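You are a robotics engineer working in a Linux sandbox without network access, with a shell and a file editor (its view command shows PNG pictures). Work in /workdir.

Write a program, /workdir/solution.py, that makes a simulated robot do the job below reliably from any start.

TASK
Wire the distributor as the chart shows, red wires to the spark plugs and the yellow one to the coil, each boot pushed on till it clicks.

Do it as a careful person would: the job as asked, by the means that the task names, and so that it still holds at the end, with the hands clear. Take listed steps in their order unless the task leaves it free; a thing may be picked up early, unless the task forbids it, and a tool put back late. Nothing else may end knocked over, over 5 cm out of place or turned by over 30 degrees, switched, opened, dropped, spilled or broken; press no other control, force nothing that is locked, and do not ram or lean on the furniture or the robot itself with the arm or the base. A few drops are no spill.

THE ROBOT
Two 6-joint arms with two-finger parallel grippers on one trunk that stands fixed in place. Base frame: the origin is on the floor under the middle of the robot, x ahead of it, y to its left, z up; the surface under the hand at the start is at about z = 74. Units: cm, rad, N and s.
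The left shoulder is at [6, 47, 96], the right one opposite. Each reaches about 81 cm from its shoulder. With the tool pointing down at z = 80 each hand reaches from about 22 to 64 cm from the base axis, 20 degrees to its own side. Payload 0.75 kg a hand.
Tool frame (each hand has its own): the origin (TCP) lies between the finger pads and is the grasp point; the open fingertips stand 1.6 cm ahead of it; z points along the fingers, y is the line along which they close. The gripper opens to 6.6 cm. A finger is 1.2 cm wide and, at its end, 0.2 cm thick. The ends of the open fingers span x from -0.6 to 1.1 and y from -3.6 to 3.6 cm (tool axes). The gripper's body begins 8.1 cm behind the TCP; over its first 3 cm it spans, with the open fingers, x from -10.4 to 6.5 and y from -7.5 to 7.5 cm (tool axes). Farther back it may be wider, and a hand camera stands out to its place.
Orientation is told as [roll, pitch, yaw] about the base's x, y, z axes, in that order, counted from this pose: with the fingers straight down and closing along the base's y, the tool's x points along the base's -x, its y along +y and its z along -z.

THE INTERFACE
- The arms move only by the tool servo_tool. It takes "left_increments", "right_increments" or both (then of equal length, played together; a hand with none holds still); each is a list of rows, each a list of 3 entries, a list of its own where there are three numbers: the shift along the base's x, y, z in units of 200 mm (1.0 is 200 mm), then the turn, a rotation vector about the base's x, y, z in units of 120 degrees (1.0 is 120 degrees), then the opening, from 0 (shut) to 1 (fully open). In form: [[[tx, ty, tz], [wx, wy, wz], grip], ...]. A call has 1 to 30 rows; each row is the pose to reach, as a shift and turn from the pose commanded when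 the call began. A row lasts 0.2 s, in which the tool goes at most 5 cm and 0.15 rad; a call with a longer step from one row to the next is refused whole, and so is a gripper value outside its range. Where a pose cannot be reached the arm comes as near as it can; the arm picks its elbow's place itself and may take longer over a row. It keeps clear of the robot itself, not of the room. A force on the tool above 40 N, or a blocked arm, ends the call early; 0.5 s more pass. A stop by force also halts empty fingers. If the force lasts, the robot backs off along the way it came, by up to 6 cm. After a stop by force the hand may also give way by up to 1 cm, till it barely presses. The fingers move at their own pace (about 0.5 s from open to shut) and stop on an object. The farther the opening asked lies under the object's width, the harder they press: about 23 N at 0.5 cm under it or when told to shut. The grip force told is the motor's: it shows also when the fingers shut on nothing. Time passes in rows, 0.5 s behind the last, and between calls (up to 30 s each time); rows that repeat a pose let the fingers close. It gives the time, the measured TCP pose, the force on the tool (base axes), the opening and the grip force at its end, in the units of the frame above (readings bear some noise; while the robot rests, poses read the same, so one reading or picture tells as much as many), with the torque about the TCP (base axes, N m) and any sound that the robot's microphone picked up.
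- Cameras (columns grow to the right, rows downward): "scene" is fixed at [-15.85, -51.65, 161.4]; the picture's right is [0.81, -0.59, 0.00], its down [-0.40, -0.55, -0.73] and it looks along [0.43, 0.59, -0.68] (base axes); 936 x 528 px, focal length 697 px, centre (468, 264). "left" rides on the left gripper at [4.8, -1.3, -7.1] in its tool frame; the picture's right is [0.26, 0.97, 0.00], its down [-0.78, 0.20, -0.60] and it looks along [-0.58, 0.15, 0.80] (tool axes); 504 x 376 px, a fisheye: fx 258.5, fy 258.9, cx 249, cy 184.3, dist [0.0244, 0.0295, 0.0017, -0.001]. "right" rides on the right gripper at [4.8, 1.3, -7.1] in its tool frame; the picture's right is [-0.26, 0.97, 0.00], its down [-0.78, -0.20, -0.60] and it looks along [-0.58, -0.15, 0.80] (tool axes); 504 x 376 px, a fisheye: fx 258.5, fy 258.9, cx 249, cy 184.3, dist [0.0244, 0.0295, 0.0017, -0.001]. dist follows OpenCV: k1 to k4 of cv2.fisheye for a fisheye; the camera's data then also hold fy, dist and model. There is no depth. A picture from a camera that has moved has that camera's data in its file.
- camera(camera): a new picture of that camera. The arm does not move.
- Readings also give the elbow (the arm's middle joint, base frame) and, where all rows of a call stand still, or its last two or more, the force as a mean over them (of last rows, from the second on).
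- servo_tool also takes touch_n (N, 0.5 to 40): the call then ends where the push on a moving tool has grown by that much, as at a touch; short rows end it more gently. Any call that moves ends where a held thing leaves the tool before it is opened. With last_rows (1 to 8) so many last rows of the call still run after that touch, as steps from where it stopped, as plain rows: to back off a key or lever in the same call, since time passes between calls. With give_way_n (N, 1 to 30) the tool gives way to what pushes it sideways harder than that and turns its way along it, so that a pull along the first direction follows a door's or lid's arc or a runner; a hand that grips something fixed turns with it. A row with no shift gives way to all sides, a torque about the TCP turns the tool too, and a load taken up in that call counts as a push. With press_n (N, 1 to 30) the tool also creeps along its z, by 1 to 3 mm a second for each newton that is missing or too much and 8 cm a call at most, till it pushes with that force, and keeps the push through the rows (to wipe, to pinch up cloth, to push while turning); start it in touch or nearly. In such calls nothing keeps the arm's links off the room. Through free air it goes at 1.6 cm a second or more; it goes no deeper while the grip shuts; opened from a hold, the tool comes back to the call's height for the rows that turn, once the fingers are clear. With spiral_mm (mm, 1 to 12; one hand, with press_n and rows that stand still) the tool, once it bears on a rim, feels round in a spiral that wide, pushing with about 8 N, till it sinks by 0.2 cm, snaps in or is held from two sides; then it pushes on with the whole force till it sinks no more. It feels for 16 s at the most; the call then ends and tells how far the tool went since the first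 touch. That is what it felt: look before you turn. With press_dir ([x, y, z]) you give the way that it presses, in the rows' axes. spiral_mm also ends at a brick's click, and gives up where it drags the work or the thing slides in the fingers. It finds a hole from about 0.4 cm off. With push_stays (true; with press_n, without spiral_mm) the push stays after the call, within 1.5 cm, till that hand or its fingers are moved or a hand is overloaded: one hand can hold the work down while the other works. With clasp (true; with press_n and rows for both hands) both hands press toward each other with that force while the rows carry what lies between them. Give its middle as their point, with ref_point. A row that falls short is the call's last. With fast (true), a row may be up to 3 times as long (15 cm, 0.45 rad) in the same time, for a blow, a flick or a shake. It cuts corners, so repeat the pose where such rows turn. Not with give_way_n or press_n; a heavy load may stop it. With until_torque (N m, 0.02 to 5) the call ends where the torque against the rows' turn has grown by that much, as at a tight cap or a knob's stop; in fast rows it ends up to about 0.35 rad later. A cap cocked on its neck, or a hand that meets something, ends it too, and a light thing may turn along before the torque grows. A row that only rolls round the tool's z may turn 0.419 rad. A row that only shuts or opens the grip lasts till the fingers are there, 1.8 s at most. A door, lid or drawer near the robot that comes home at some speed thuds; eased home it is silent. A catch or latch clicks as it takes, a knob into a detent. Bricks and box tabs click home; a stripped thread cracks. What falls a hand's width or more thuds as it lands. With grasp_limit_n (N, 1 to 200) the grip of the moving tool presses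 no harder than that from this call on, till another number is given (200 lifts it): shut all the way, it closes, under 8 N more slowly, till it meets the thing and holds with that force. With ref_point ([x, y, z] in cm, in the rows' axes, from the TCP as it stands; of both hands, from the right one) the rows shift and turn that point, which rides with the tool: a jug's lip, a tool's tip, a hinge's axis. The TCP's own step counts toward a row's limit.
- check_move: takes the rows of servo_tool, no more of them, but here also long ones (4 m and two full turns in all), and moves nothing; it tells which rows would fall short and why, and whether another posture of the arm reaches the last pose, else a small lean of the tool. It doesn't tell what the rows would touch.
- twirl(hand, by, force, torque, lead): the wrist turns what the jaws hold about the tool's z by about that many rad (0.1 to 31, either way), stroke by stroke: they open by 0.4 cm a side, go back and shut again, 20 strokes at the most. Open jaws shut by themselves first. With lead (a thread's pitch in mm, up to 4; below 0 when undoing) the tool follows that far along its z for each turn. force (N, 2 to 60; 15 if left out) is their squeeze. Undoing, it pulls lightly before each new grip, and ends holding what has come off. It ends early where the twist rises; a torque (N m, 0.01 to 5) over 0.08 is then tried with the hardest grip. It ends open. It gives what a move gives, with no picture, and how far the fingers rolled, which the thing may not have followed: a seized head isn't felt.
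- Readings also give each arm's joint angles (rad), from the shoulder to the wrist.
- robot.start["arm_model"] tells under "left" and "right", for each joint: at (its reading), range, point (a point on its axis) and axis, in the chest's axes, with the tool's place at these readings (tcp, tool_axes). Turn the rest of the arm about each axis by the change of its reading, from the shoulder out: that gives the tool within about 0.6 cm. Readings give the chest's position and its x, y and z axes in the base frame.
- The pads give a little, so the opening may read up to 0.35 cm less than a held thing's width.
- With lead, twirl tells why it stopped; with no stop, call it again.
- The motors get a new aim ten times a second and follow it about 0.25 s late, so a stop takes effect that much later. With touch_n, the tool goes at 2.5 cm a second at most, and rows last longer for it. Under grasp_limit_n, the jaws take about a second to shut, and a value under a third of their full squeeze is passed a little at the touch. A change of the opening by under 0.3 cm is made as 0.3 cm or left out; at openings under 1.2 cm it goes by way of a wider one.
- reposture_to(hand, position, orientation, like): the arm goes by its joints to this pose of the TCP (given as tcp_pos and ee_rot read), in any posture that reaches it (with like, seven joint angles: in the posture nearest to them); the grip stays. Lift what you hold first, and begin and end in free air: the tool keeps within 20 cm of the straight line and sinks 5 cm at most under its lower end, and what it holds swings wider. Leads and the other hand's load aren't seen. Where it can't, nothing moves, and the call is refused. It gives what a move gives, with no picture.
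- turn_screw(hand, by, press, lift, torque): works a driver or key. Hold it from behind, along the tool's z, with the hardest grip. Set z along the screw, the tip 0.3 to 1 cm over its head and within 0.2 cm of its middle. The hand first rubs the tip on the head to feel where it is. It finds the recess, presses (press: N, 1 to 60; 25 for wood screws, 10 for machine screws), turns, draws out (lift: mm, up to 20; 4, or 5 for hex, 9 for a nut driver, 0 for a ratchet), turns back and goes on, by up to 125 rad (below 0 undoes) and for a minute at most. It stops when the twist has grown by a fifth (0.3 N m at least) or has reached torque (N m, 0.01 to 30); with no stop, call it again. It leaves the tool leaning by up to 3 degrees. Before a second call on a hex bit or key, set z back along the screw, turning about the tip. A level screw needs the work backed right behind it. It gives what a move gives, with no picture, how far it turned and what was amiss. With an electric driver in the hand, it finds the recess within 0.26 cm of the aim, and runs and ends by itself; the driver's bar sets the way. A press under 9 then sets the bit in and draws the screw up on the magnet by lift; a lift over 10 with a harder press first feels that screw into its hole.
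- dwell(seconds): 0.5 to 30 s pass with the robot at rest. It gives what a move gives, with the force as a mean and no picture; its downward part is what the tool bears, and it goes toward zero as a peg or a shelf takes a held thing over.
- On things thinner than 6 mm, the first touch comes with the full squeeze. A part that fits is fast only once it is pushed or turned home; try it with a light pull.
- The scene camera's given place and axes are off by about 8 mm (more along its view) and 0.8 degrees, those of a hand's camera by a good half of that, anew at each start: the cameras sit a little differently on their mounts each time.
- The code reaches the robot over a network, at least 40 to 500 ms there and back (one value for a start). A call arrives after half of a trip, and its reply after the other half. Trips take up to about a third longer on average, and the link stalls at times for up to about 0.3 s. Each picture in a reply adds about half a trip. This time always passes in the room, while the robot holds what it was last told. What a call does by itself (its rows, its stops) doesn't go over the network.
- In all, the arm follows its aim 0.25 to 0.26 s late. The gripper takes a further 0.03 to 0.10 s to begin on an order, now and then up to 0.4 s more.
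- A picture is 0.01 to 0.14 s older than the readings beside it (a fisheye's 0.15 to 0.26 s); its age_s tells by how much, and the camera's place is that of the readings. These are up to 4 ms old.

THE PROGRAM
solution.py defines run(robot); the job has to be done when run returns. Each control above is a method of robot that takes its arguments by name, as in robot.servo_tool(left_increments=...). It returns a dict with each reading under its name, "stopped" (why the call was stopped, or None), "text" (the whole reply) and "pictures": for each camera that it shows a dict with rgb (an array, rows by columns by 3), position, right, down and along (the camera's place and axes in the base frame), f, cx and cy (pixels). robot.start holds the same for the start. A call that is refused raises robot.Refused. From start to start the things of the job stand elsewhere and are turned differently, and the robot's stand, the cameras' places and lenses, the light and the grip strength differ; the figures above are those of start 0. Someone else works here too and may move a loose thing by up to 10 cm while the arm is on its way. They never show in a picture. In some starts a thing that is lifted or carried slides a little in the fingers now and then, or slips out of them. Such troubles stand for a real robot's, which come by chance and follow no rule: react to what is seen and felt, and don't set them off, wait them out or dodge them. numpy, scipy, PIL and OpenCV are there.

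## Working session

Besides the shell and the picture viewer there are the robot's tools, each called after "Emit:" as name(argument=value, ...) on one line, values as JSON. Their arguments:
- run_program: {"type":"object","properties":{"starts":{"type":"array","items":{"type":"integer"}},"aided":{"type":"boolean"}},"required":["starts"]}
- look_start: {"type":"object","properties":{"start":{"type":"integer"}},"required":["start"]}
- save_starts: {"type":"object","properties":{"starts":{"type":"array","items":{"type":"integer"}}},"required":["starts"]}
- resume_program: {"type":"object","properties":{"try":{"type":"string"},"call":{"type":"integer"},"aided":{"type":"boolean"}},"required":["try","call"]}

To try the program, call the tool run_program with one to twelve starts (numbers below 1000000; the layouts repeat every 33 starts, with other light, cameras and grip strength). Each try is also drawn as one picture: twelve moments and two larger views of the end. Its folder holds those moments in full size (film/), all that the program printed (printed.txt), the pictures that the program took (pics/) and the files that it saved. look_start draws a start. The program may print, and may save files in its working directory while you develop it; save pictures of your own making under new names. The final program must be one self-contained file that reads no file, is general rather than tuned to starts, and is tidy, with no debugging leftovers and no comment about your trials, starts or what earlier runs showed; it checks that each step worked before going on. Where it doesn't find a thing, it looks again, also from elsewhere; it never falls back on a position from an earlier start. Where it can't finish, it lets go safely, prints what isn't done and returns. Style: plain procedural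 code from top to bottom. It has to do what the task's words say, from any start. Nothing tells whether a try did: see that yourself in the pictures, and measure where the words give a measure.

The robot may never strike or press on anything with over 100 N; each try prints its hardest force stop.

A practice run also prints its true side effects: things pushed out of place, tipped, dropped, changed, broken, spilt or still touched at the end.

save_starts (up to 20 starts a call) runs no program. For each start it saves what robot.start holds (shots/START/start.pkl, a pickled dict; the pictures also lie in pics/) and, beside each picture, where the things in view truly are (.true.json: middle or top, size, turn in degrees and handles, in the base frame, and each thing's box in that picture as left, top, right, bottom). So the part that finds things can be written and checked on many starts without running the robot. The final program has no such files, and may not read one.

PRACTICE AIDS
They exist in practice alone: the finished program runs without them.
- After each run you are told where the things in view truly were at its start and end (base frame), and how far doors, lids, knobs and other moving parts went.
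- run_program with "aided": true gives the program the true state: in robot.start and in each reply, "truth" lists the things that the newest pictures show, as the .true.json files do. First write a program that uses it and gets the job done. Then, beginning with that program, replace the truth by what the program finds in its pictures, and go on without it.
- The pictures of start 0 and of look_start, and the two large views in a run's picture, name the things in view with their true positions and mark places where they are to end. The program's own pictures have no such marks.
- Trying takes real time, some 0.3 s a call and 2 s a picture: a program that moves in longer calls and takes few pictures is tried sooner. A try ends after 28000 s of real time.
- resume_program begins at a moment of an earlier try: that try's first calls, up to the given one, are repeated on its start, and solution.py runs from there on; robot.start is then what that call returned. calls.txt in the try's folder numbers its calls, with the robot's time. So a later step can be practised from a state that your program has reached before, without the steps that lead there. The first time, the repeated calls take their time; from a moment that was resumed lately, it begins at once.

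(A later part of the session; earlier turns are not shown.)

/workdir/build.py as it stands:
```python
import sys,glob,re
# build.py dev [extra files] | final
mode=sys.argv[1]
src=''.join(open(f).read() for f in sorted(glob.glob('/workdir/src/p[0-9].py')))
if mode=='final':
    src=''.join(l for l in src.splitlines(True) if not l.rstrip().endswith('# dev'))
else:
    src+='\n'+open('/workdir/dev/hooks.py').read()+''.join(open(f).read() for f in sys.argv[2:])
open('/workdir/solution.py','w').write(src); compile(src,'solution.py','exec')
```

View /workdir/tmp_end1000.png

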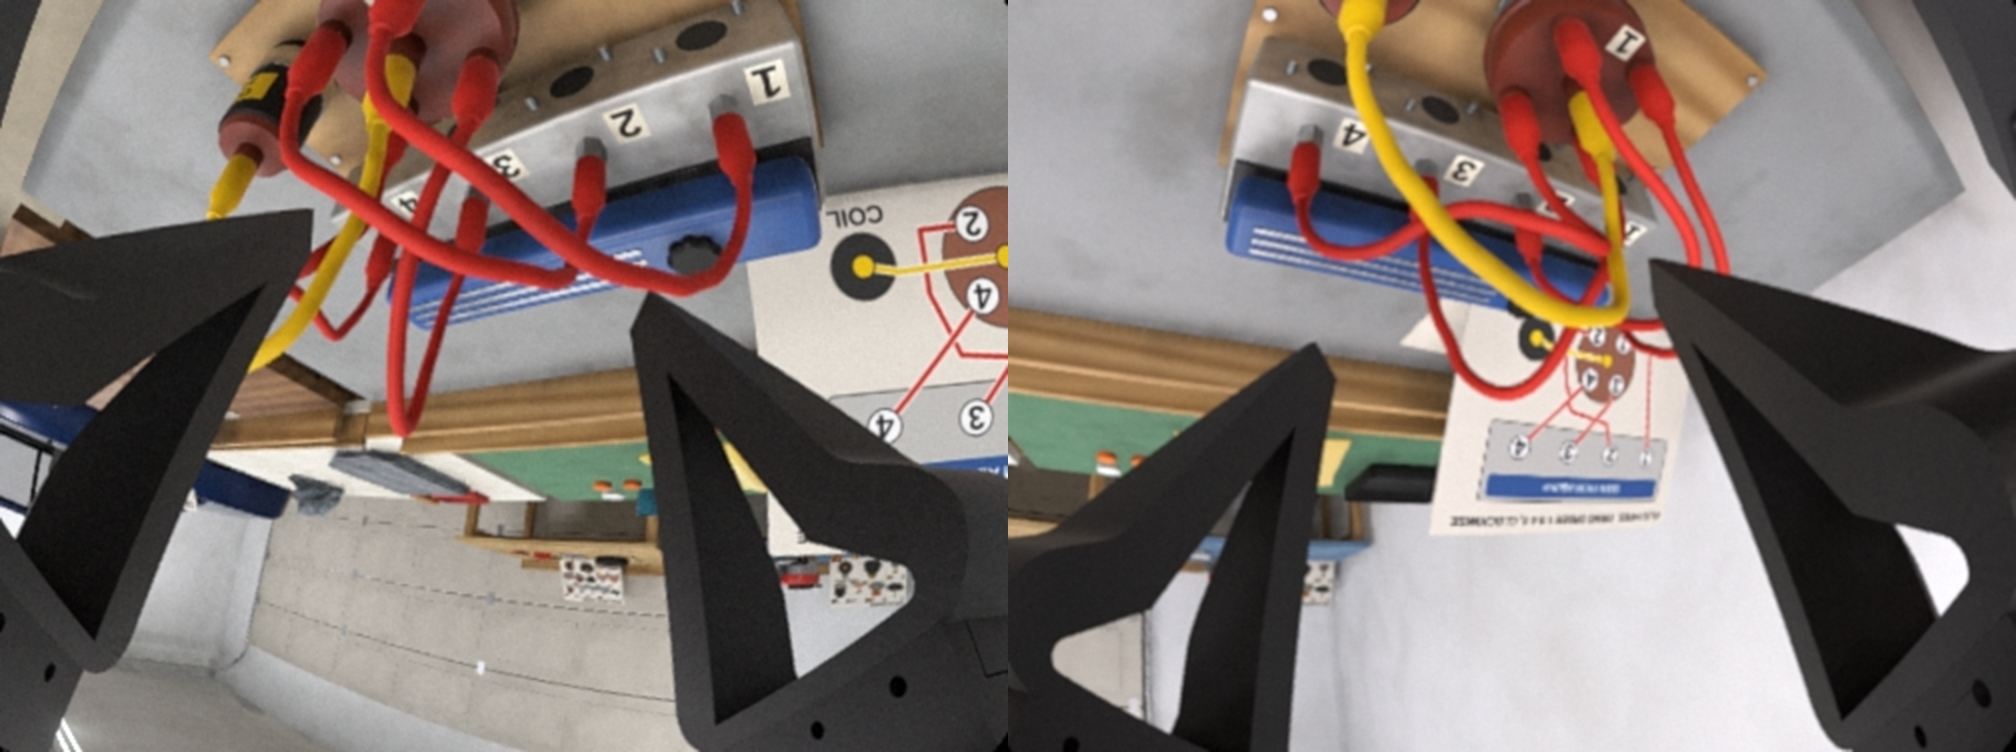

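Emit:
run_program(starts=[1012,1013,1014,1015,1016,1017,1018,1019,1020,1021,1022,1023])

```text
start 1012: the program ran to its end; ended at 693 s after 341 calls; force stops 0; side effects: none; picture: runs/044_start1012/film.png
truly, at the start (base frame, cm): red plug wire middle [53.3, 30.8, 74.4]; red boot middle [38.3, 30.0, 74.9], turned -96.0 degrees; red boot middle [67.9, 26.8, 74.9], turned -96.0 degrees; red plug wire middle [46.5, 36.5, 74.4]; red boot middle [31.6, 34.0, 74.9], turned -89.0 degrees; red boot middle [61.4, 34.2, 74.9], turned -90.0 degrees; red plug wire middle [49.1, 47.7, 74.4]; red boot middle [35.3, 41.5, 74.9], turned -75.0 degrees; red boot middle [64.1, 49.3, 74.9], turned -75.0 degrees; red plug wire middle [56.1, -18.9, 74.4]; red boot middle [41.1, -16.8, 74.9], turned -88.0 degrees; red boot middle [70.9, -15.9, 74.9], turned -88.0 degrees; yellow coil wire middle [55.7, -31.2, 74.4]; yellow boot middle [41.0, -27.9, 74.9], turned -94.0 degrees; yellow boot middle [70.7, -29.7, 74.9], turned -93.0 degrees
truly, at the end (base frame, cm): red plug wire middle [44.7, 7.8, 93.4]; red boot middle [38.9, 2.4, 86.9], turned -68.0 degrees; red boot middle [52.7, 9.0, 85.5], turned -16.0 degrees; red plug wire middle [48.5, 3.7, 94.5]; red boot middle [52.7, 1.0, 85.5], turned -106.0 degrees; red boot middle [44.2, 7.7, 86.9], turned 39.0 degrees; red plug wire middle [44.7, 13.9, 93.4]; red boot middle [38.9, 7.5, 87.0], turned -76.0 degrees; red boot middle [52.7, 17.0, 85.5], turned -10.0 degrees; red plug wire middle [48.7, -2.5, 94.4]; red boot middle [44.1, 2.5, 86.9], turned -54.0 degrees; red boot middle [52.7, -7.0, 85.5], turned 136.0 degrees; yellow coil wire middle [40.1, -1.1, 96.1]; yellow boot middle [41.5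, 5.0, 88.1], turned -101.0 degrees; yellow boot middle [41.0, -7.5, 87.9], turned 115.0 degrees

start 1013: the program ran to its end; ended at 767 s after 353 calls; force stops 0; side effects: none; picture: runs/044_start1013/film.png
truly, at the start (base frame, cm): red plug wire middle [37.6, 30.8, 74.4]; red boot middle [22.7, 28.4, 74.9], turned -90.0 degrees; red boot middle [52.5, 28.5, 74.9], turned -90.0 degrees; red plug wire middle [37.1, 37.3, 74.4]; red boot middle [22.1, 35.7, 74.9], turned -93.0 degrees; red boot middle [51.9, 34.0, 74.9], turned -93.0 degrees; red plug wire middle [37.6, 45.7, 74.4]; red boot middle [23.3, 41.2, 74.9], turned -82.0 degrees; red boot middle [52.7, 45.5, 74.9], turned -82.0 degrees; red plug wire middle [44.4, -18.3, 74.4]; red boot middle [29.6, -14.0, 74.9], turned -92.0 degrees; red boot middle [59.7, -19.8, 74.9], turned -108.0 degrees; yellow coil wire middle [49.4, -19.2, 75.0]; yellow boot middle [39.1, -30.5, 74.9], turned 127.0 degrees; yellow boot middle [62.3, -11.1, 74.9], turned 133.0 degrees; wiring chart middle [68.3, 40.6, 87.3], turned -87.0 degrees
truly, at the end (base frame, cm): red plug wire middle [38.1, 3.2, 94.5]; red boot middle [34.1, 7.6, 86.9], turned 77.0 degrees; red boot middle [42.7, 0.7, 85.7], turned -77.0 degrees; red plug wire middle [36.3, 6.1, 93.9]; red boot middle [28.9, 2.4, 86.9], turned -86.0 degrees; red boot middle [42.7, 9.1, 85.5], turned 94.0 degrees; red plug wire middle [35.7, 13.0, 93.7]; red boot middle [28.9, 7.6, 86.9], turned -84.0 degrees; red boot middle [42.7, 17.1, 85.5], turned 76.0 degrees; red plug wire middle [39.2, -1.2, 94.2]; red boot middle [34.1, 2.4, 86.9], turned 5.0 degrees; red boot middle [42.8, -7.1, 85.6], turned 144.0 degrees; yellow coil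 wire middle [32.2, -0.9, 95.9]; yellow boot middle [31.0, -7.5, 87.9], turned 126.0 degrees; yellow boot middle [31.5, 5.0, 88.1], turned -29.0 degrees; wiring chart middle [68.3, 40.6, 87.3], turned -87.0 degrees

start 1014: the program ran to its end; ended at 627 s after 321 calls; force stops 0; side effects: none; picture: runs/044_start1014/film.png
truly, at the start (base frame, cm): red plug wire middle [36.7, 35.4, 74.4]; red boot middle [21.7, 34.1, 74.9], turned -94.0 degrees; red boot middle [51.4, 31.8, 74.9], turned -94.0 degrees; red plug wire middle [39.0, 40.9, 74.4]; red boot middle [24.0, 39.6, 74.9], turned -94.0 degrees; red boot middle [53.7, 37.4, 74.9], turned -94.0 degrees; red plug wire middle [40.4, 46.6, 74.4]; red boot middle [25.6, 43.6, 74.9], turned -88.0 degrees; red boot middle [55.4, 44.8, 74.9], turned -88.0 degrees; red plug wire middle [37.8, -17.1, 74.4]; red boot middle [23.1, -13.6, 74.9], turned -94.0 degrees; red boot middle [52.9, -15.7, 74.9], turned -94.0 degrees; yellow coil wire middle [41.2, -22.8, 74.4]; yellow boot middle [26.5, -19.4, 74.9], turned -94.0 degrees; yellow boot middle [56.2, -21.2, 74.9], turned -94.0 degrees
truly, at the end (base frame, cm): red plug wire middle [39.0, 9.9, 94.5]; red boot middle [42.7, 6.0, 85.5], turned -51.0 degrees; red boot middle [34.1, 12.6, 86.9], turned 137.0 degrees; red plug wire middle [35.6, 11.7, 93.9]; red boot middle [28.9, 7.4, 86.9], turned -75.0 degrees; red boot middle [42.7, 14.1, 85.6], turned 83.0 degrees; red plug wire middle [35.7, 17.9, 93.6]; red boot middle [28.9, 12.6, 86.9], turned -78.0 degrees; red boot middle [42.7, 22.0, 85.5], turned 73.0 degrees; red plug wire middle [39.3, 2.6, 94.4]; red boot middle [34.1, 7.4, 86.9], turned -70.0 degrees; red boot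 middle [42.7, -2.0, 85.5], turned 106.0 degrees; yellow coil wire middle [32.1, 4.1, 96.2]; yellow boot middle [31.5, 10.0, 88.1], turned -71.0 degrees; yellow boot middle [31.0, -2.5, 87.9], turned 107.0 degrees; wiring chart middle [70.6, 48.1, 87.3], turned -87.0 degrees

start 1015: the program ran to its end; ended at 752 s after 347 calls; force stops 0; side effects: none; picture: runs/044_start1015/film.png
truly, at the start (base frame, cm): red plug wire middle [43.9, 39.7, 74.4]; red boot middle [29.2, 36.4, 74.9], turned -86.0 degrees; red boot middle [58.9, 38.2, 74.9], turned -86.0 degrees; red plug wire middle [41.2, 46.7, 74.4]; red boot middle [26.4, 43.8, 74.9], turned -88.0 degrees; red boot middle [56.2, 44.8, 74.9], turned -88.0 degrees; red plug wire middle [44.4, 53.4, 74.4]; red boot middle [29.4, 52.1, 74.9], turned -94.0 degrees; red boot middle [59.1, 49.9, 74.9], turned -94.0 degrees; red plug wire middle [49.6, -12.1, 74.4]; red boot middle [34.5, -10.5, 74.9], turned -87.0 degrees; red boot middle [64.3, -8.8, 74.9], turned -87.0 degrees; yellow coil wire middle [44.2, -18.3, 74.4]; yellow boot middle [29.0, -18.8, 74.9], turned -78.0 degrees; yellow boot middle [58.6, -13.5, 74.9], turned -82.0 degrees
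truly, at the end (base frame, cm): red plug wire middle [43.6, 14.9, 94.6]; red boot middle [47.7, 11.0, 85.5], turned -34.0 degrees; red boot middle [39.1, 17.7, 86.9], turned 141.0 degrees; red plug wire middle [40.6, 23.0, 93.7]; red boot middle [33.9, 17.6, 86.9], turned -145.0 degrees; red boot middle [47.7, 26.9, 85.5], turned -9.0 degrees; red plug wire middle [39.7, 18.1, 93.4]; red boot middle [33.9, 12.4, 86.9], turned -79.0 degrees; red boot middle [47.7, 19.1, 85.6], turned -17.0 degrees; red plug wire middle [42.2, 6.3, 94.0]; red boot middle [39.1, 12.4, 86.9], turned -92.0 degrees; red boot middle [47.7, 2.8, 85.6], turned 140.0 degrees; yellow coil wire middle [36.1, 9.3, 96.2]; yellow boot middle [36.4, 15.1, 88.2], turned -60.0 degrees; yellow boot middle [36.0, 2.5, 87.9], turned 124.0 degrees; booster middle [35.5, -77.5, 75.8], turned -20.0 degrees

start 1016: the program ran to its end; ended at 718 s after 320 calls; force stops 0; side effects: none; picture: runs/044_start1016/film.png
truly, at the start (base frame, cm): red plug wire middle [37.9, 34.3, 74.4]; red boot middle [22.8, 33.3, 74.9], turned -95.0 degrees; red boot middle [52.5, 30.5, 74.9], turned -95.0 degrees; red plug wire middle [37.5, 41.3, 74.4]; red boot middle [22.4, 41.0, 74.9], turned -98.0 degrees; red boot middle [51.9, 36.9, 74.9], turned -98.0 degrees; red plug wire middle [35.8, 48.8, 74.4]; red boot middle [20.8, 50.2, 74.9], turned -104.0 degrees; red boot middle [49.6, 42.7, 74.9], turned -104.0 degrees; red plug wire middle [46.8, -17.6, 74.4]; red boot middle [32.9, -11.5, 74.9], turned -104.0 degrees; red boot middle [61.8, -18.8, 74.9], turned -104.0 degrees; yellow coil wire middle [35.2, -22.1, 74.4]; yellow boot middle [21.2, -16.6, 74.9], turned -102.0 degrees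; yellow boot middle [50.3, -22.9, 74.9], turned -102.0 degrees; wiring chart middle [70.2, 37.5, 87.3], turned -87.0 degrees
truly, at the end (base frame, cm): red plug wire middle [38.2, 9.0, 94.5]; red boot middle [42.8, 6.0, 85.5], turned -51.0 degrees; red boot middle [34.0, 12.7, 86.9], turned 110.0 degrees; red plug wire middle [35.3, 11.7, 93.7]; red boot middle [28.9, 7.3, 86.9], turned -66.0 degrees; red boot middle [42.7, 14.0, 85.5], turned 80.0 degrees; red plug wire middle [35.1, 18.5, 93.6]; red boot middle [29.0, 12.6, 87.0], turned -78.0 degrees; red boot middle [42.7, 21.9, 85.5], turned 38.0 degrees; red plug wire middle [38.5, 2.2, 94.4]; red boot middle [34.1, 7.4, 86.9], turned -63.0 degrees; red boot middle [42.8, -2.0, 85.5], turned 136.0 degrees; yellow coil wire middle [31.8, 3.4, 96.2]; yellow boot middle [31.5, 10.0, 88.1], turned -92.0 degrees; yellow boot middle [31.0, -2.5, 87.9], turned 88.0 degrees

start 1017: the program ran to its end; ended at 687 s after 324 calls; force stops 0; side effects: none; picture: runs/044_start1017/film.png
truly, at the start (base frame, cm): red plug wire middle [40.1, 33.4, 74.4]; red boot middle [26.0, 28.1, 74.9], turned -79.0 degrees; red boot middle [55.2, 33.9, 74.9], turned -79.0 degrees; red plug wire middle [39.7, 41.3, 74.4]; red boot middle [24.7, 39.2, 74.9], turned -91.0 degrees; red boot middle [54.5, 38.6, 74.9], turned -91.0 degrees; red plug wire middle [42.4, 50.9, 74.4]; red boot middle [27.4, 52.0, 74.9], turned -103.0 degrees; red boot middle [56.4, 45.1, 74.9], turned -103.0 degrees; red plug wire middle [41.9, -16.9, 74.4]; red boot middle [27.0, -14.2, 74.9], turned -91.0 degrees; red boot middle [56.8, -14.6, 74.9], turned -91.0 degrees; yellow coil wire middle [56.7, -23.1, 74.4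]; yellow boot middle [41.9, -26.0, 74.9], turned -70.0 degrees; yellow boot middle [69.8, -15.6, 74.9], turned -70.0 degrees
truly, at the end (base frame, cm): red plug wire middle [41.9, 11.5, 94.0]; red boot middle [34.0, 7.4, 86.9], turned -69.0 degrees; red boot middle [47.7, 14.1, 85.5], turned 111.0 degrees; red plug wire middle [44.2, 9.5, 94.0]; red boot middle [39.0, 12.6, 86.9], turned 174.0 degrees; red boot middle [47.8, 5.9, 85.5], turned -2.0 degrees; red plug wire middle [40.4, 18.5, 93.6]; red boot middle [33.9, 12.6, 86.9], turned -146.0 degrees; red boot middle [47.7, 22.0, 85.6], turned -25.0 degrees; red plug wire middle [43.1, 2.2, 94.3]; red boot middle [39.1, 7.5, 86.9], turned -43.0 degrees; red boot middle [47.8, -2.0, 85.5], turned 169.0 degrees; yellow coil wire middle [38.7, 3.6, 95.7]; yellow boot middle [36.5, 10.1, 88.1], turned -71.0 degrees; yellow boot middle [36.0, -2.5, 87.9], turned 60.0 degrees

start 1018: the program ran to its end; ended at 687 s after 340 calls; force stops 0; side effects: none; picture: runs/044_start1018/film.png
truly, at the start (base frame, cm): red plug wire middle [34.3, 23.4, 74.4]; red boot middle [20.2, 18.2, 74.9], turned -79.0 degrees; red boot middle [49.4, 23.9, 74.9], turned -79.0 degrees; red plug wire middle [37.2, 32.2, 74.4]; red boot middle [22.3, 29.7, 74.9], turned -89.0 degrees; red boot middle [52.1, 29.9, 74.9], turned -90.0 degrees; red plug wire middle [36.1, 41.0, 74.4]; red boot middle [21.8, 36.0, 74.9], turned -80.0 degrees; red boot middle [51.2, 41.3, 74.9], turned -80.0 degrees; red plug wire middle [44.5, -25.9, 74.8]; red boot middle [30.1, -21.9, 74.9], turned -97.0 degrees; red boot middle [59.7, -25.7, 74.9], turned -97.0 degrees; yellow coil wire middle [36.8, -31.2, 74.4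]; yellow boot middle [21.7, -30.3, 74.9], turned -84.0 degrees; yellow boot middle [51.4, -27.3, 74.9], turned -84.0 degrees
truly, at the end (base frame, cm): red plug wire middle [34.8, 2.2, 93.5]; red boot middle [28.9, -2.7, 86.9], turned -73.0 degrees; red boot middle [42.7, 4.0, 85.5], turned 32.0 degrees; red plug wire middle [38.9, -1.8, 94.5]; red boot middle [42.6, -4.1, 85.6], turned -125.0 degrees; red boot middle [34.1, 2.6, 86.9], turned 51.0 degrees; red plug wire middle [34.9, 8.9, 93.4]; red boot middle [28.9, 2.6, 86.9], turned -84.0 degrees; red boot middle [42.7, 12.0, 85.5], turned 7.0 degrees; red plug wire middle [37.5, -9.0, 93.8]; red boot middle [34.1, -2.6, 86.9], turned -91.0 degrees; red boot middle [42.7, -12.1, 85.5], turned 150.0 degrees; yellow coil wire middle [31.3, -6.6, 96.2]; yellow boot middle [31.5, 0.0, 88.1], turned -105.0 degrees; yellow boot middle [31.0, -12.5, 87.9], turned 84.0 degrees

start 1019: the program ran to its end; ended at 677 s after 330 calls; force stops 0; side effects: none; picture: runs/044_start1019/film.png
truly, at the start (base frame, cm): red plug wire middle [44.7, 23.7, 74.4]; red boot middle [29.9, 20.7, 74.9], turned -88.0 degrees; red boot middle [59.7, 21.8, 74.9], turned -88.0 degrees; red plug wire middle [44.5, 31.0, 74.4]; red boot middle [29.7, 28.2, 74.9], turned -88.0 degrees; red boot middle [59.5, 29.1, 74.9], turned -88.0 degrees; red plug wire middle [45.6, 40.5, 74.4]; red boot middle [32.2, 33.6, 74.9], turned -72.0 degrees; red boot middle [60.6, 42.8, 74.9], turned -72.0 degrees; red plug wire middle [45.2, -26.0, 74.4]; red boot middle [30.2, -27.1, 74.9], turned -77.0 degrees; red boot middle [58.8, -19.6, 74.9], turned -72.0 degrees; yellow coil wire middle [43.5, -24.3, 74.9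]; yellow boot middle [30.5, -16.0, 74.9], turned -110.0 degrees; yellow boot middle [57.8, -29.8, 74.9], turned -125.0 degrees; wiring chart middle [76.7, 31.0, 87.3], turned -89.0 degrees
truly, at the end (base frame, cm): red plug wire middle [45.1, 2.4, 93.7]; red boot middle [38.9, -2.6, 86.9], turned -102.0 degrees; red boot middle [52.7, 4.0, 85.5], turned -4.0 degrees; red plug wire middle [46.5, -1.5, 93.9]; red boot middle [52.7, -4.0, 85.5], turned -13.0 degrees; red boot middle [44.2, 2.8, 87.0], turned 36.0 degrees; red plug wire middle [44.6, 9.5, 93.2]; red boot middle [39.0, 2.6, 86.9], turned -53.0 degrees; red boot middle [52.7, 12.0, 85.5], turned -41.0 degrees; red plug wire middle [47.8, -8.2, 94.2]; red boot middle [44.1, -2.6, 86.9], turned -75.0 degrees; red boot middle [52.7, -12.1, 85.5], turned 139.0 degrees; yellow coil wire middle [39.4, -6.7, 95.8]; yellow boot middle [41.0, -12.5, 87.9], turned 138.0 degrees; yellow boot middle [41.5, 0.1, 88.1], turned -81.0 degrees

start 1020: the program ran to its end; ended at 758 s after 323 calls; force stops 0; side effects: none; picture: runs/044_start1020/film.png
truly, at the start (base frame, cm): red plug wire middle [39.5, 35.5, 74.4]; red boot middle [24.9, 32.0, 74.9], turned -86.0 degrees; red boot middle [54.6, 34.1, 74.9], turned -86.0 degrees; red plug wire middle [40.4, 40.3, 74.4]; red boot middle [25.6, 37.2, 74.9], turned -88.0 degrees; red boot middle [55.4, 38.5, 74.9], turned -88.0 degrees; red plug wire middle [41.9, 46.6, 74.4]; red boot middle [27.5, 42.3, 74.9], turned -83.0 degrees; red boot middle [57.0, 46.1, 74.9], turned -83.0 degrees; red plug wire middle [43.4, -15.3, 74.4]; red boot middle [28.3, -14.4, 74.9], turned -84.0 degrees; red boot middle [58.0, -11.3, 74.9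], turned -84.0 degrees; yellow coil wire middle [46.9, -24.6, 74.4]; yellow boot middle [33.0, -18.8, 74.9], turned -103.0 degrees; yellow boot middle [62.0, -25.7, 74.9], turned -103.0 degrees
truly, at the end (base frame, cm): red plug wire middle [39.7, 13.1, 93.4]; red boot middle [33.9, 7.4, 86.9], turned -78.0 degrees; red boot middle [47.7, 14.1, 85.6], turned -11.0 degrees; red plug wire middle [42.4, 7.9, 94.3]; red boot middle [39.1, 12.6, 86.9], turned 101.0 degrees; red boot middle [47.7, 6.0, 85.5], turned -50.0 degrees; red plug wire middle [40.5, 18.1, 93.7]; red boot middle [33.9, 12.6, 86.9], turned -85.0 degrees; red boot middle [47.7, 22.0, 85.5], turned 61.0 degrees; red plug wire middle [43.0, 2.0, 94.2]; red boot middle [39.1, 7.5, 86.9], turned -67.0 degrees; red boot middle [47.7, -2.0, 85.5], turned 147.0 degrees; yellow coil wire middle [35.4, 4.0, 96.2]; yellow boot middle [36.3, 10.1, 88.2], turned -86.0 degrees; yellow boot middle [36.0, -2.5, 87.9], turned 115.0 degrees

start 1021: the program ran to its end; ended at 700 s after 336 calls; force stops 0; side effects: none; picture: runs/044_start1021/film.png
truly, at the start (base frame, cm): red plug wire middle [46.8, 25.4, 74.4]; red boot middle [31.8, 23.6, 74.9], turned -92.0 degrees; red boot middle [61.6, 22.3, 74.9], turned -93.0 degrees; red plug wire middle [47.1, 31.8, 74.4]; red boot middle [32.0, 31.1, 74.9], turned -96.0 degrees; red boot middle [61.6, 27.7, 74.9], turned -97.0 degrees; red plug wire middle [47.1, 42.8, 74.4]; red boot middle [32.0, 43.0, 74.9], turned -100.0 degrees; red boot middle [61.4, 37.8, 74.9], turned -100.0 degrees; red plug wire middle [53.1, -24.7, 74.4]; red boot middle [38.0, -23.5, 74.9], turned -85.0 degrees; red boot middle [67.7, -21.1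, 74.9], turned -85.0 degrees; yellow coil wire middle [48.1, -35.7, 74.4]; yellow boot middle [33.1, -34.5, 74.9], turned -85.0 degrees; yellow boot middle [62.8, -32.1, 74.9], turned -85.0 degrees; wiring chart middle [77.4, 30.6, 87.3], turned -93.0 degrees
truly, at the end (base frame, cm): red plug wire middle [44.8, 2.7, 93.5]; red boot middle [38.9, -2.6, 86.9], turned -77.0 degrees; red boot middle [52.7, 4.0, 85.5], turned -13.0 degrees; red plug wire middle [46.9, -2.5, 94.0]; red boot middle [52.7, -4.0, 85.5], turned 29.0 degrees; red boot middle [44.1, 2.7, 86.9], turned 34.0 degrees; red plug wire middle [45.7, 7.9, 93.8]; red boot middle [38.9, 2.6, 86.9], turned -146.0 degrees; red boot middle [52.7, 12.0, 85.5], turned 4.0 degrees; red plug wire middle [48.3, -7.9, 94.3]; red boot middle [44.1, -2.6, 86.9], turned -68.0 degrees; red boot middle [52.7, -12.0, 85.5], turned 132.0 degrees; yellow coil wire middle [41.6, -5.8, 96.2]; yellow boot middle [41.5, 0.0, 88.1], turned -58.0 degrees; yellow boot middle [41.0, -12.5, 87.9], turned 126.0 degrees

start 1022: the program ran to its end; ended at 1010 s after 435 calls; force stops 0; side effects: none; picture: runs/044_start1022/film.png
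truly, at the start (base frame, cm): red plug wire middle [48.2, 23.7, 74.4]; red boot middle [33.2, 22.4, 74.9], turned -94.0 degrees; red boot middle [62.9, 20.2, 74.9], turned -94.0 degrees; red plug wire middle [40.1, 25.5, 75.2]; red boot middle [26.3, 19.7, 75.1], turned -81.0 degrees; red boot middle [55.2, 26.8, 75.0], turned -77.0 degrees; red plug wire middle [50.3, 40.5, 74.4]; red boot middle [35.5, 43.4, 74.9], turned -110.0 degrees; red boot middle [63.4, 33.1, 74.9], turned -110.0 degrees; red plug wire middle [48.2, -25.9, 74.4]; red boot middle [33.4, -22.7, 74.9], turned -93.0 degrees; red boot middle [63.2, -24.1, 74.9], turned -93.0 degrees; yellow coil wire middle [50.9, -32.5, 74.4]; yellow boot middle [35.8, -31.4, 74.9], turned -85.0 degrees; yellow boot middle [65.5, -28.7, 74.9], turned -85.0 degrees
truly, at the end (base frame, cm): red plug wire middle [39.9, 2.7, 93.5]; red boot middle [33.9, -2.6, 86.9], turned -71.0 degrees; red boot middle [47.7, 4.0, 85.5], turned -22.0 degrees; red plug wire middle [42.3, -2.8, 94.0]; red boot middle [47.7, -4.1, 85.5], turned -47.0 degrees; red boot middle [39.2, 2.6, 87.0], turned 97.0 degrees; red plug wire middle [39.8, 9.4, 93.3]; red boot middle [34.0, 2.6, 87.0], turned -72.0 degrees; red boot middle [47.7, 12.0, 85.5], turned -25.0 degrees; red plug wire middle [43.3, -7.9, 94.3]; red boot middle [39.1, -2.6, 86.9], turned -49.0 degrees; red boot middle [47.7, -12.0, 85.5], turned 147.0 degrees; yellow coil wire middle [36.6, -6.2, 96.2]; yellow boot middle [36.5, 0.0, 88.1], turned -84.0 degrees; yellow boot middle [36.0, -12.6, 87.9], turned 104.0 degrees

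start 1023: the program ran to its end; ended at 679 s after 325 calls; force stops 0; side effects: none; picture: runs/044_start1023/film.png
truly, at the start (base frame, cm): red plug wire middle [40.1, 42.0, 74.4]; red boot middle [25.3, 38.8, 74.9], turned -87.0 degrees; red boot middle [55.1, 40.4, 74.9], turned -87.0 degrees; red plug wire middle [39.0, 47.4, 74.4]; red boot middle [24.4, 43.7, 74.9], turned -85.0 degrees; red boot middle [54.1, 46.2, 74.9], turned -85.0 degrees; red plug wire middle [35.9, 53.3, 74.4]; red boot middle [21.3, 49.6, 74.9], turned -85.0 degrees; red boot middle [51.0, 52.2, 74.9], turned -85.0 degrees; red plug wire middle [48.5, -12.7, 75.0]; red boot middle [33.6, -14.8, 74.9], turned -74.0 degrees; red boot middle [62.3, -6.6, 74.9], turned -75.0 degrees; yellow coil wire middle [41.5, -17.2, 74.4]; yellow boot middle [26.5, -18.5, 74.9], turned -76.0 degrees; yellow boot middle [55.3, -11.2, 74.9], turned -76.0 degrees; wiring chart middle [71.8, 42.2, 87.3], turned -88.0 degrees
truly, at the end (base frame, cm): red plug wire middle [38.7, 14.8, 94.6]; red boot middle [42.7, 11.0, 85.5], turned -41.0 degrees; red boot middle [34.1, 17.6, 86.9], turned 138.0 degrees; red plug wire middle [35.4, 16.7, 93.8]; red boot middle [28.9, 12.4, 86.9], turned -72.0 degrees; red boot middle [42.7, 19.0, 85.5], turned 76.0 degrees; red plug wire middle [35.9, 22.8, 93.7]; red boot middle [28.9, 17.6, 86.9], turned -98.0 degrees; red boot middle [42.7, 27.0, 85.5], turned 62.0 degrees; red plug wire middle [38.5, 6.2, 94.1]; red boot middle [34.1, 12.4, 86.9], turned -69.0 degrees; red boot middle [42.7, 2.8, 85.6], turned 100.0 degrees; yellow coil wire middle [33.4, 9.8, 95.6]; yellow boot middle [31.5, 15.0, 88.1], turned -12.0 degrees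; yellow boot middle [31.1, 2.5, 87.9], turned 121.0 degrees; booster middle [30.5, -77.5, 75.8], turned -20.0 degrees
```

```bash
cd /workdir && cat runs/044_start10*/printed.txt | head; ls runs/044_start1013/pics | grep png | tr '\n' ' '; ls runs/044_start1013/film; cat rs.sh; cat dev/hooks.py | head -120
```

```text
000_left.png 000_right.png 000_scene.png 004_scene.png 007_left.png 011_left.png 017_left.png 021_left.png 025_left.png 030_right.png 034_right.png 040_right.png 044_right.png 048_right.png 053_left.png 056_left.png 059_left.png 062_left.png 068_left.png 071_left.png 073_left.png 081_left.png 088_right.png 091_right.png 094_right.png 096_right.png 099_right.png 101_right.png 103_right.png 106_right.png 120_right.png 125_right.png 127_right.png 129_right.png 132_right.png 135_right.png 137_right.png 145_right.png 147_right.png 150_right.png 152_right.png 155_right.png 157_right.png 163_right.png 165_right.png 167_right.png 177_right.png 184_left.png 186_left.png 189_left.png 191_left.png 195_left.png 197_left.png 199_left.png 207_left.png 213_right.png 216_right.png 218_right.png 221_right.png 223_right.png 229_right.png 231_right.png 233_right.png 241_right.png 247_left.png 249_left.png 251_left.png 255_left.png 257_left.png 259_left.png 261_left.png 263_left.png 270_left.png 275_left.png 277_left.png 279_left.png 283_left.png 285_left.png 287_left.png 289_left.png 293_left.png 295_left.png 297_left.png 306_left.png 311_left.png 313_left.png 316_left.png 319_left.png 321_left.png 323_left.png 325_left.png 332_left.png 337_left.png 339_left.png 341_left.png 344_left.png 346_left.png 350_left.png 353_left.png 355_left.png 363_left.png 368_left.png 370_left.png 373_left.png 376_left.png 378_left.png 380_left.png 382_left.png 390_left.png 394_left.png 398_right.png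 00_0s.png
01_21s.png
02_57s.png
03_105s.png
04_149s.png
05_192s.png
06_239s.png
07_299s.png
08_379s.png
09_524s.png
10_649s.png
11_767s.png
#!/bin/bash
# rs.sh run call code [extra files]
python -c "import json,sys; json.dump([sys.argv[1],int(sys.argv[2]),sys.argv[3]],open('/workdir/resume.json','w'))" "$1" "$2" "$3"
shift 3; python build.py dev dev/resume.py "$@"
import pickle,time
np.set_printoptions(precision=2,suppress=True,linewidth=190)
LOG=[]; TRUTH=[None]
NOTES=open('notes.txt','w',buffering=1)
def note(*a): print(*a,file=NOTES)
def record(job,view):
    LOG.append({k:x for k,x in view.items() if k not in('smooth','look','red','yellow','rgb','fingers')}|{'png':cv2.imencode('.png',view['rgb'])[1],'truth':TRUTH[0],'values':job['values'].copy(),'doubt':job['doubt'].astype(np.float32),'seated':dict(job['seated']),'width':{h:job[h]['width'] for h in HANDS},'call':CALLS[0],'aim':{h:job[h]['aim'] for h in HANDS},'mount':{h:job[h]['mount'] for h in HANDS},'shoulder':{h:job[h]['shoulder'] for h in HANDS}})
CALLS=[0]
class Spy:
    def __init__(s,rb): s.rb=rb; s.start=rb.start; s.Refused=rb.Refused; TRUTH[0]=rb.start.get('truth')
    def __getattr__(s,n):
        def f(**k):
            r=getattr(s.rb,n)(**k); CALLS[0]+=1
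            if 'truth' in r: TRUTH[0]=r['truth']
            if r.get('stopped') or 'heard' in r.get('text','') or 'reach' in r.get('text',''): note('   TEXT',CALLS[0],' | '.join(l for l in r['text'].splitlines() if not l.startswith(('left_','right_','chest','t:'))))
            return r
        return f
def wrapped(fn):
    def run(robot):
        t=time.process_time()
        try: fn(Spy(robot))
        finally:
            pickle.dump(LOG,open('log.pkl','wb')); note('cpu',time.process_time()-t,'calls',CALLS[0])
    return run
if 'run' in globals(): run=wrapped(run)
def true_near(p):
    T=TRUTH[0]
    if not T: return ''
    B=[t for t in (T['things'] if isinstance(T,dict) else T) if 'boot' in t['name'] and 'booster' not in t['name']]
    if not B: return ''
    t=min(B,key=lambda t:length(np.array(t['centre'])-p)); return 'TRUE %s y%d t%d'%(t['centre'],t['yaw'],t['tilt'])
```

View /workdir/runs/044_start1013/film.png

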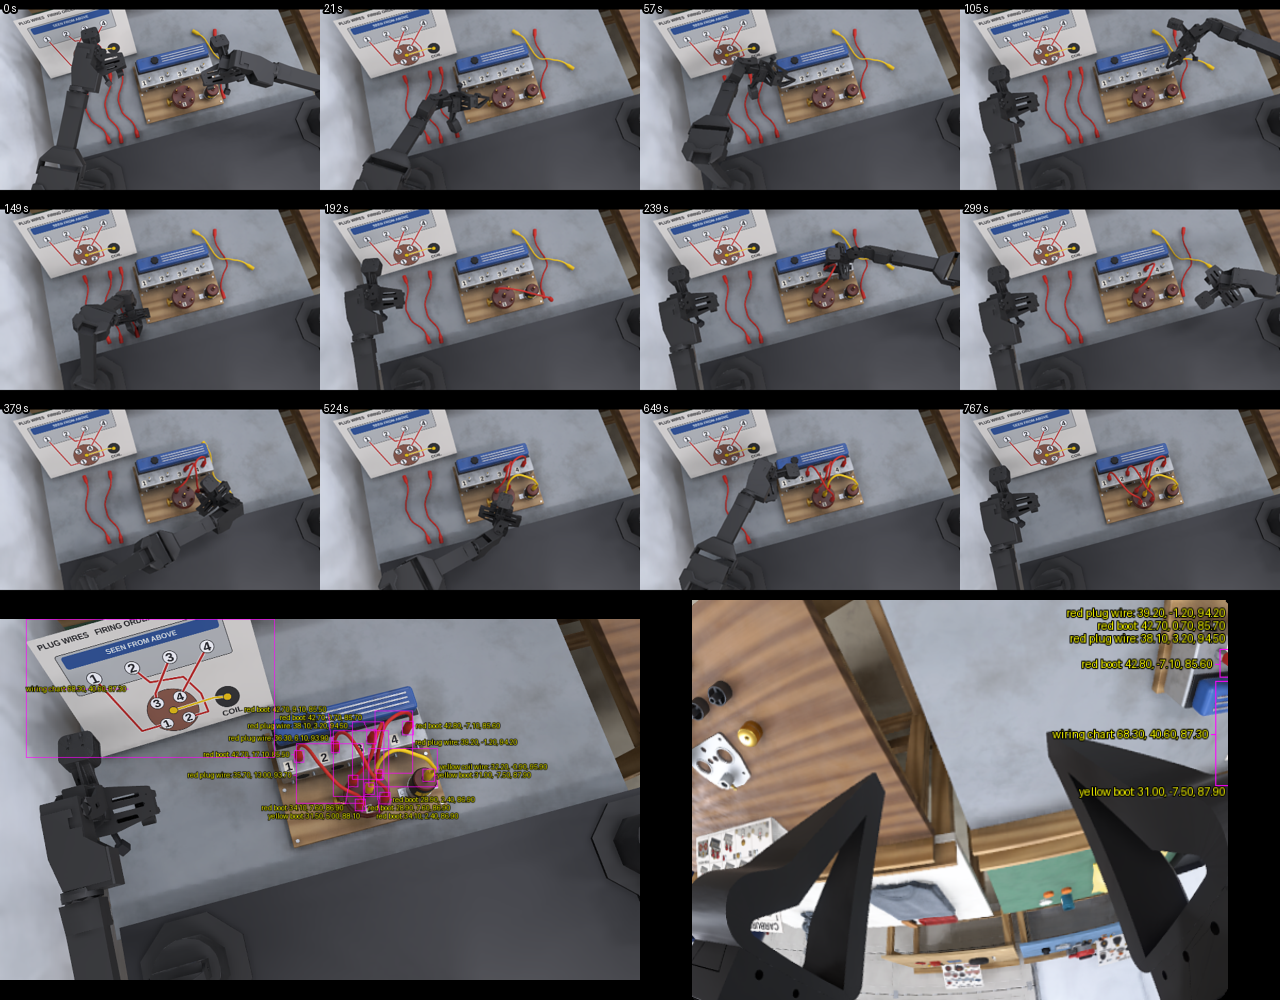

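```bash
cd /workdir && grep -n "^def \|^[A-Z_]* = " solution.py | cut -c1-150; cat dev/resume.py; cat build.py
```

```text
24:WIRES = [("red", "tower 3", "plug 3", "left"), ("red", "tower 4", "plug 4", "right"),
30:UP = np.array([0.0, 0.0, 1.0])
33:def length(v):
37:def unit(v):
41:def wrap(angle):
45:def heading_of(v):
49:def level(angle):
53:def about(axis, angle):
64:def pose(R, p):
70:def shift(v):
74:def invert(T):
78:def place(T, points):
82:def nudge(v):
88:def nudge_of(T):
92:def boot_pose(middle, axis, bow=(0.36, 0.48, 0.8)):
98:def middle_of(boot):
102:def tool_axes(heading, pitch):
109:HANDS = ("left", "right")
110:SIDE = {"left": 1, "right": -1}
111:JOINTS = [0, 1, 3, 4, 5, 6]
112:SENSE = {"left": np.array([-1, 1, 1, -1, 1, -1]), "right": np.ones(6)}
114:JOINT_LOW = np.array([-2.0, -1.6, 0.42, -2.9, 0.2, -2.95])
115:JOINT_HIGH = np.array([2.0, 1.16, 2.95, 2.9, 2.12, 2.95])
116:STIFFNESS = 100 * np.array([200, 200, 300, 150, 150, 150])  # N cm/rad
117:FRICTION = 1e-3 * np.array([2.1, 5.7, 5.8, 0.9, 3.0, 2.2])
118:SAG = 1e-3 * np.array([0, 0.48, 0.19, 0.78, 0.38, 0])  # for each cm of lever
119:LOAD_FRICTION = 1e-3 * np.array([0, 0.27, 0.02, 0.28, 0.03, 0])
122:def forward(arm, joints):
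130:def inverse(arm, T):
142:def joint_room(joints):
146:def levers(arm, joints, depth):
152:def slack(arm, joints):
158:def eased(arm):
163:def pressing(arm, force):
170:TABLE = 74.0
171:FINGER = np.array([(-7.0, 2.8, 3.4), (-4.0, 2.05, 2.1), (-1.0, 1.3, 1.0), (1.6, 0.6, 0.25)])  # z, half width, thickness
172:BOOT_LENGTH = 4.2
173:BOOT_PROFILE = [(0.0, 0.8), (0.12, 0.9), (2.8, 0.88), (3.5, 0.56), (BOOT_LENGTH, 0.47)]
174:POSTS = {
182:LOOKS = {
195:MATERIALS = list(LOOKS)
196:LOOK = np.array(list(LOOKS.values()), np.float32)
199:def shape_of(cones, boxes=()):
208:def column(x, y, profile, material):
212:def peg(x, y, z0, z1, radius, material):
216:def engine_shape():
245:ENGINE = engine_shape()
246:BOOT = shape_of(column(0, 0, BOOT_PROFILE, "rubber"))
249:def cast(shape, eye, rays):
273:def outline(shape, eye, spacing):
309:COLOUR_BLEED = 0.2  # pixels by which a boot seems wider than it is
312:def project(view, X):
323:def sight(view, pixels):
334:def inside(view, pixels, margin=0):
340:def sample(image, pixels):
346:def greys(smooth):
357:def develop(picture):
373:def visible_edges(shape, view, T):
396:def match_edges(view, edges, T, reach, colour):
427:def edge_slopes(view, points, normals, T):
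435:def align(shape, views, poses, prior, reaches, colour=None, start=np.zeros(6)):
466:AT = {"engine": slice(0, 4), "scene": slice(40, 46),
469:DRIFT = np.array([0.0015, 0.003, 0.003, 0.004, 0.004, 0.004])
470:ARM_DOUBT = np.r_[0.02, 0.02, 0.02, 0.035, 0.035, 0.035, DRIFT, 0.009, 0.009, 0.009, 0.35, 0.35, 0.55]
471:DOUBT = np.r_[2, 2, 0.1, 0.04, ARM_DOUBT, ARM_DOUBT, 0.016, 0.016, 0.016, 0.7, 0.7, 1.2]
472:SHOWY = [MATERIALS.index(name) for name in ("metal", "wood", "black", "blue", "maroon")]
475:def engine_pose(values):
479:def post_pose(job, post):
483:def joint_error(values, hand):
487:def camera_mount(job, hand, values):
491:def camera_pose(job, view, values):
498:def colour_agreement(view, usual, poses, blur):
516:def grid(*axes):
520:def search_engine(job, view):
530:def calibrate(job, view):
558:def let_drift(job, hand, travel):
566:def view_of(job, camera, picture):
582:def new_job(robot):
599:FIXTURES = [(7.6, 0, 13.75, 17.9, 0, 1.95), (14.6, 0, 6.25, 16.6, 0, 7.85), (17.65, 0, 2.5, 15.7, 0.4, 11.9),
602:ROBOT_STAND = [(-20, 0, 38, 80, 0, 10), (6, 47, 0, 0, 10.5, 16), (6, -47, 0, 0, 10.5, 16)]
603:FULL_WIDTH = 6.6
604:GRAZE = 0.3  # how much nearer the hand may come to the table than to other things
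605:CABLE_LENGTH = 26
606:HANG = 23  # how far from its post a wire's free boot hangs
607:HANGING = np.array([(3, 7.5), (8, 7), (13, 5), (18, 1), (HANG, -4)])  # that cable: how far out, how far up
610:def prism_distance(points, prisms):
619:def solids(job, without=None):
630:def cables(job, without=None):
646:def dangling(boot):
654:def tether(boot, other):
663:def room_at(job, points, prisms):
669:def snag(job, boots):
675:def hand_balls(hand, width, held=None):
687:def clearance(job, poses, balls, prisms):
699:GAZE = 0.25
702:def tool_pose(job, hand, joints=None):
708:def joints_for(job, hand, T):
712:def listen(job, reply):
720:def command(job, hand, aims, grip=None):
741:def follow(job, hand, knots, grip=None, pace=1.0):
766:def slide(job, hand, goal, pace):
775:def travel(job, hand, goal, held=None, anchor=None):
813:def look(job, camera):
821:def gazing(job, hand, target, distance, heading, pitch, spin=0.0):
830:BOOT_RADIUS = 0.9
831:FLOORS = (0.42, 0.72)  # of a wire's colour; the higher one parts it from the cap and the board
832:TILTS = np.radians([0, 22, 40, 56])
833:YELLOW_PARTS = np.array([(0, 6.4, 5.1), (-0.5, -12.5, 7.0)])  # the vacuum unit and the coil's label
836:def stencil(tilt):
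851:STENCILS = [stencil(tilt) for tilt in TILTS]
854:def coverage(view, colour, floor=FLOORS[0]):
859:def thick_spots(view, cover):
871:def best_stencil(view, cover, ray, distance):
887:def fit_boot(view, colour, guess, turn=0.25, spread=0.5):
913:def sightings(job, view, colour):
940:def refits(view, boot):
950:def possible(job, boot):
957:def corrected(boot, rows, values, noise):
965:def merged(new, old):
970:def narrowed(fits, earlier):
976:def laid_down(boot):
981:def propped_up(boot):
988:def trace_cable(boot, reach):
1008:EACH = np.arange(36)
1009:SPINS = np.radians(10 * EACH)
1011:GRIP_SPOT = 1.45  # from the boot's mouth
1012:FINGERTIP = np.array([0.8, 0, 1.6])  # the corner that is nearest to the mouth
1013:SQUEEZES = [(0, 0), (0, -0.45), (0, 0.45), (-0.24, 0), (0.24, 0), (-0.47, 0), (0.47, 0)]  # skew and offset
1014:STANDOFF = 6.0
1018:def backed(T, distance):
1022:def strain(joints):
1028:def seat_costs(job, hand, held, step):
1040:def twist_costs(job, hand, step, start, end):
1051:def raised(job, post, spin, spot, lean):
1057:def swing_costs(job, hand, step, held, start, spins):
1064:def spin_costs(job, hand, held, step, start):
1074:def resting_pose(boot):
1078:def by_engine(job, boot):
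1083:def ends_on(job, wire):
1087:def misgivings(job, boot, step):
1103:def overhang(held):
1108:def hold(slant, depth, spare, skew, aside):
1119:def sequel_costs(job, hand, step, helds, joints):
1130:def plan_grasp(job, hand, boot, step):
1173:def hands_for(point):
1177:def failed_hangs(job, step):
1181:def hang_costs(job, step):
1207:SLIPS = [(0, 0), (0.35, 0), (-0.35, 0), (0, 0.9), (0, -0.9), (0.7, 0), (-0.7, 0), (1.05, 0), (-1.05, 0)]
1210:def rest_pose(hand):
1214:def park(job, hand):
1219:def make_room(job, hand):
1223:def look_at(job, hand, target, distance, heading, pitch):
1237:def set_grip(job, hand, width):
1241:def holding(job, hand):
1245:def let_go(job, hand):
1250:def free_boots(job, view, colour):
1265:def settled(fits, hanging):
1276:def see_again(job, hand, boot):
1294:def boot_in_hand(job, hand, colour, held, known=True):
1318:def grip_boot(job, hand, colour, held):
1328:def note_hang(job, boot, step):
1334:def awkward(job, hand, held, planned, step):
1340:def pick(job, hand, boot, step):
1386:def lift(job, hand, height):
1393:def grip_on_post(job, hand, boot, colour, before, after):
1410:def pull_off(job, hand, post, colour, held):
1423:def pull_clear(job, hand):
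1431:def put_down(job, hand, held):
1444:def push_home(job, hand):
1455:def grip_higher(job, hand, held):
1464:def stand_upright(job, hand, held, step, spin):
1476:def seat(job, hand, held, step):
1546:MOST_TRIES = 18
1547:CALIBRATION_VIEWS = np.radians([(-15, 52, -30), (-90, 58, 90), (-45, 45, 120), (-90, 45, -60), (-120, 45, 120)])
1549:HANG_VIEWS = np.array([(0, 0), (0.6, 0), (-0.6, 0), (0, 1), (0, -1), (1.2, 0), (-1.2, 0), (2, 0), (-2, 0), (3, 0)])
1552:def on_engine(job, x, y, z):
1556:def find_engine(job):
1572:def calibrate_arm(job, hand):
1582:def lookouts(job, step):
1600:def choose_boot(job, steps):
1628:def put_on(job, hand, held, step):
1642:def fit_end(job, steps):
1660:def reseat(job, wire, post):
1682:def boot_shows(job, view, post, colour):
1693:def check_boots(job):
1713:def next_steps(job, wire):
1724:def wire_up(job):
1749:def run(robot):
def resumed(robot):
    import json
    name,call,code=json.load(open('/workdir/resume.json'))
    e=[e for e in pickle.load(open('/workdir/runs/%s/log.pkl'%name,'rb')) if e['call']<=call][-1]
    CALLS[0]=call
    r=robot.dwell(seconds=0.5)
    job={'robot':robot,'values':e['values'].copy(),'doubt':e['doubt'].astype(float),'seated':dict(e['seated']),'pops':0,'failed':[],'shunned':[],'lost':[],'hung':[],'clicks':0,'searches':0,'placed':dict(e['seated'])}
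    for h in HANDS:
        j=SENSE[h]*np.array(r[h+'_joint angles'])[JOINTS]
        arm={'shoulder':e['shoulder'][h],'mount':e['mount'][h],'joints':j,'seen at':j,'width':r[h+'_width']}
        arm['grip']=0 if 1.2<arm['width']<2 else min(1,arm['width']/FULL_WIDTH)
        arm['aim']=e['aim'][h] if 'aim' in e and e['call']==call else j-slack(arm,j).mean(0)
        job[h]=arm
    exec(code,globals(),{'job':job,'e':e})
def free_end(job,boot):
    r=job['robot'].camera(camera='scene'); T=r['truth']; T=T['things'] if isinstance(T,dict) else T
    B=[np.array(t['centre']) for t in T if 'boot' in t['name'] and 'booster' not in t['name'] and t['centre'][2]>76.5 and t['tilt']>10]
    m=middle_of(boot); B=[b-m for b in B if length(b-m)>6]
    return '(none)' if not B else '%4.0f r%2.0f z%3.0f'%(np.degrees(heading_of(B[0])),length(B[0][:2]),B[0][2])
run=wrapped(resumed)
import sys,glob,re
# build.py dev [extra files] | final
mode=sys.argv[1]
src=''.join(open(f).read() for f in sorted(glob.glob('/workdir/src/p[0-9].py')))
if mode=='final':
    src=''.join(l for l in src.splitlines(True) if not l.rstrip().endswith('# dev'))
else:
    src+='\n'+open('/workdir/dev/hooks.py').read()+''.join(open(f).read() for f in sys.argv[2:])
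open('/workdir/solution.py','w').write(src); compile(src,'solution.py','exec')
```

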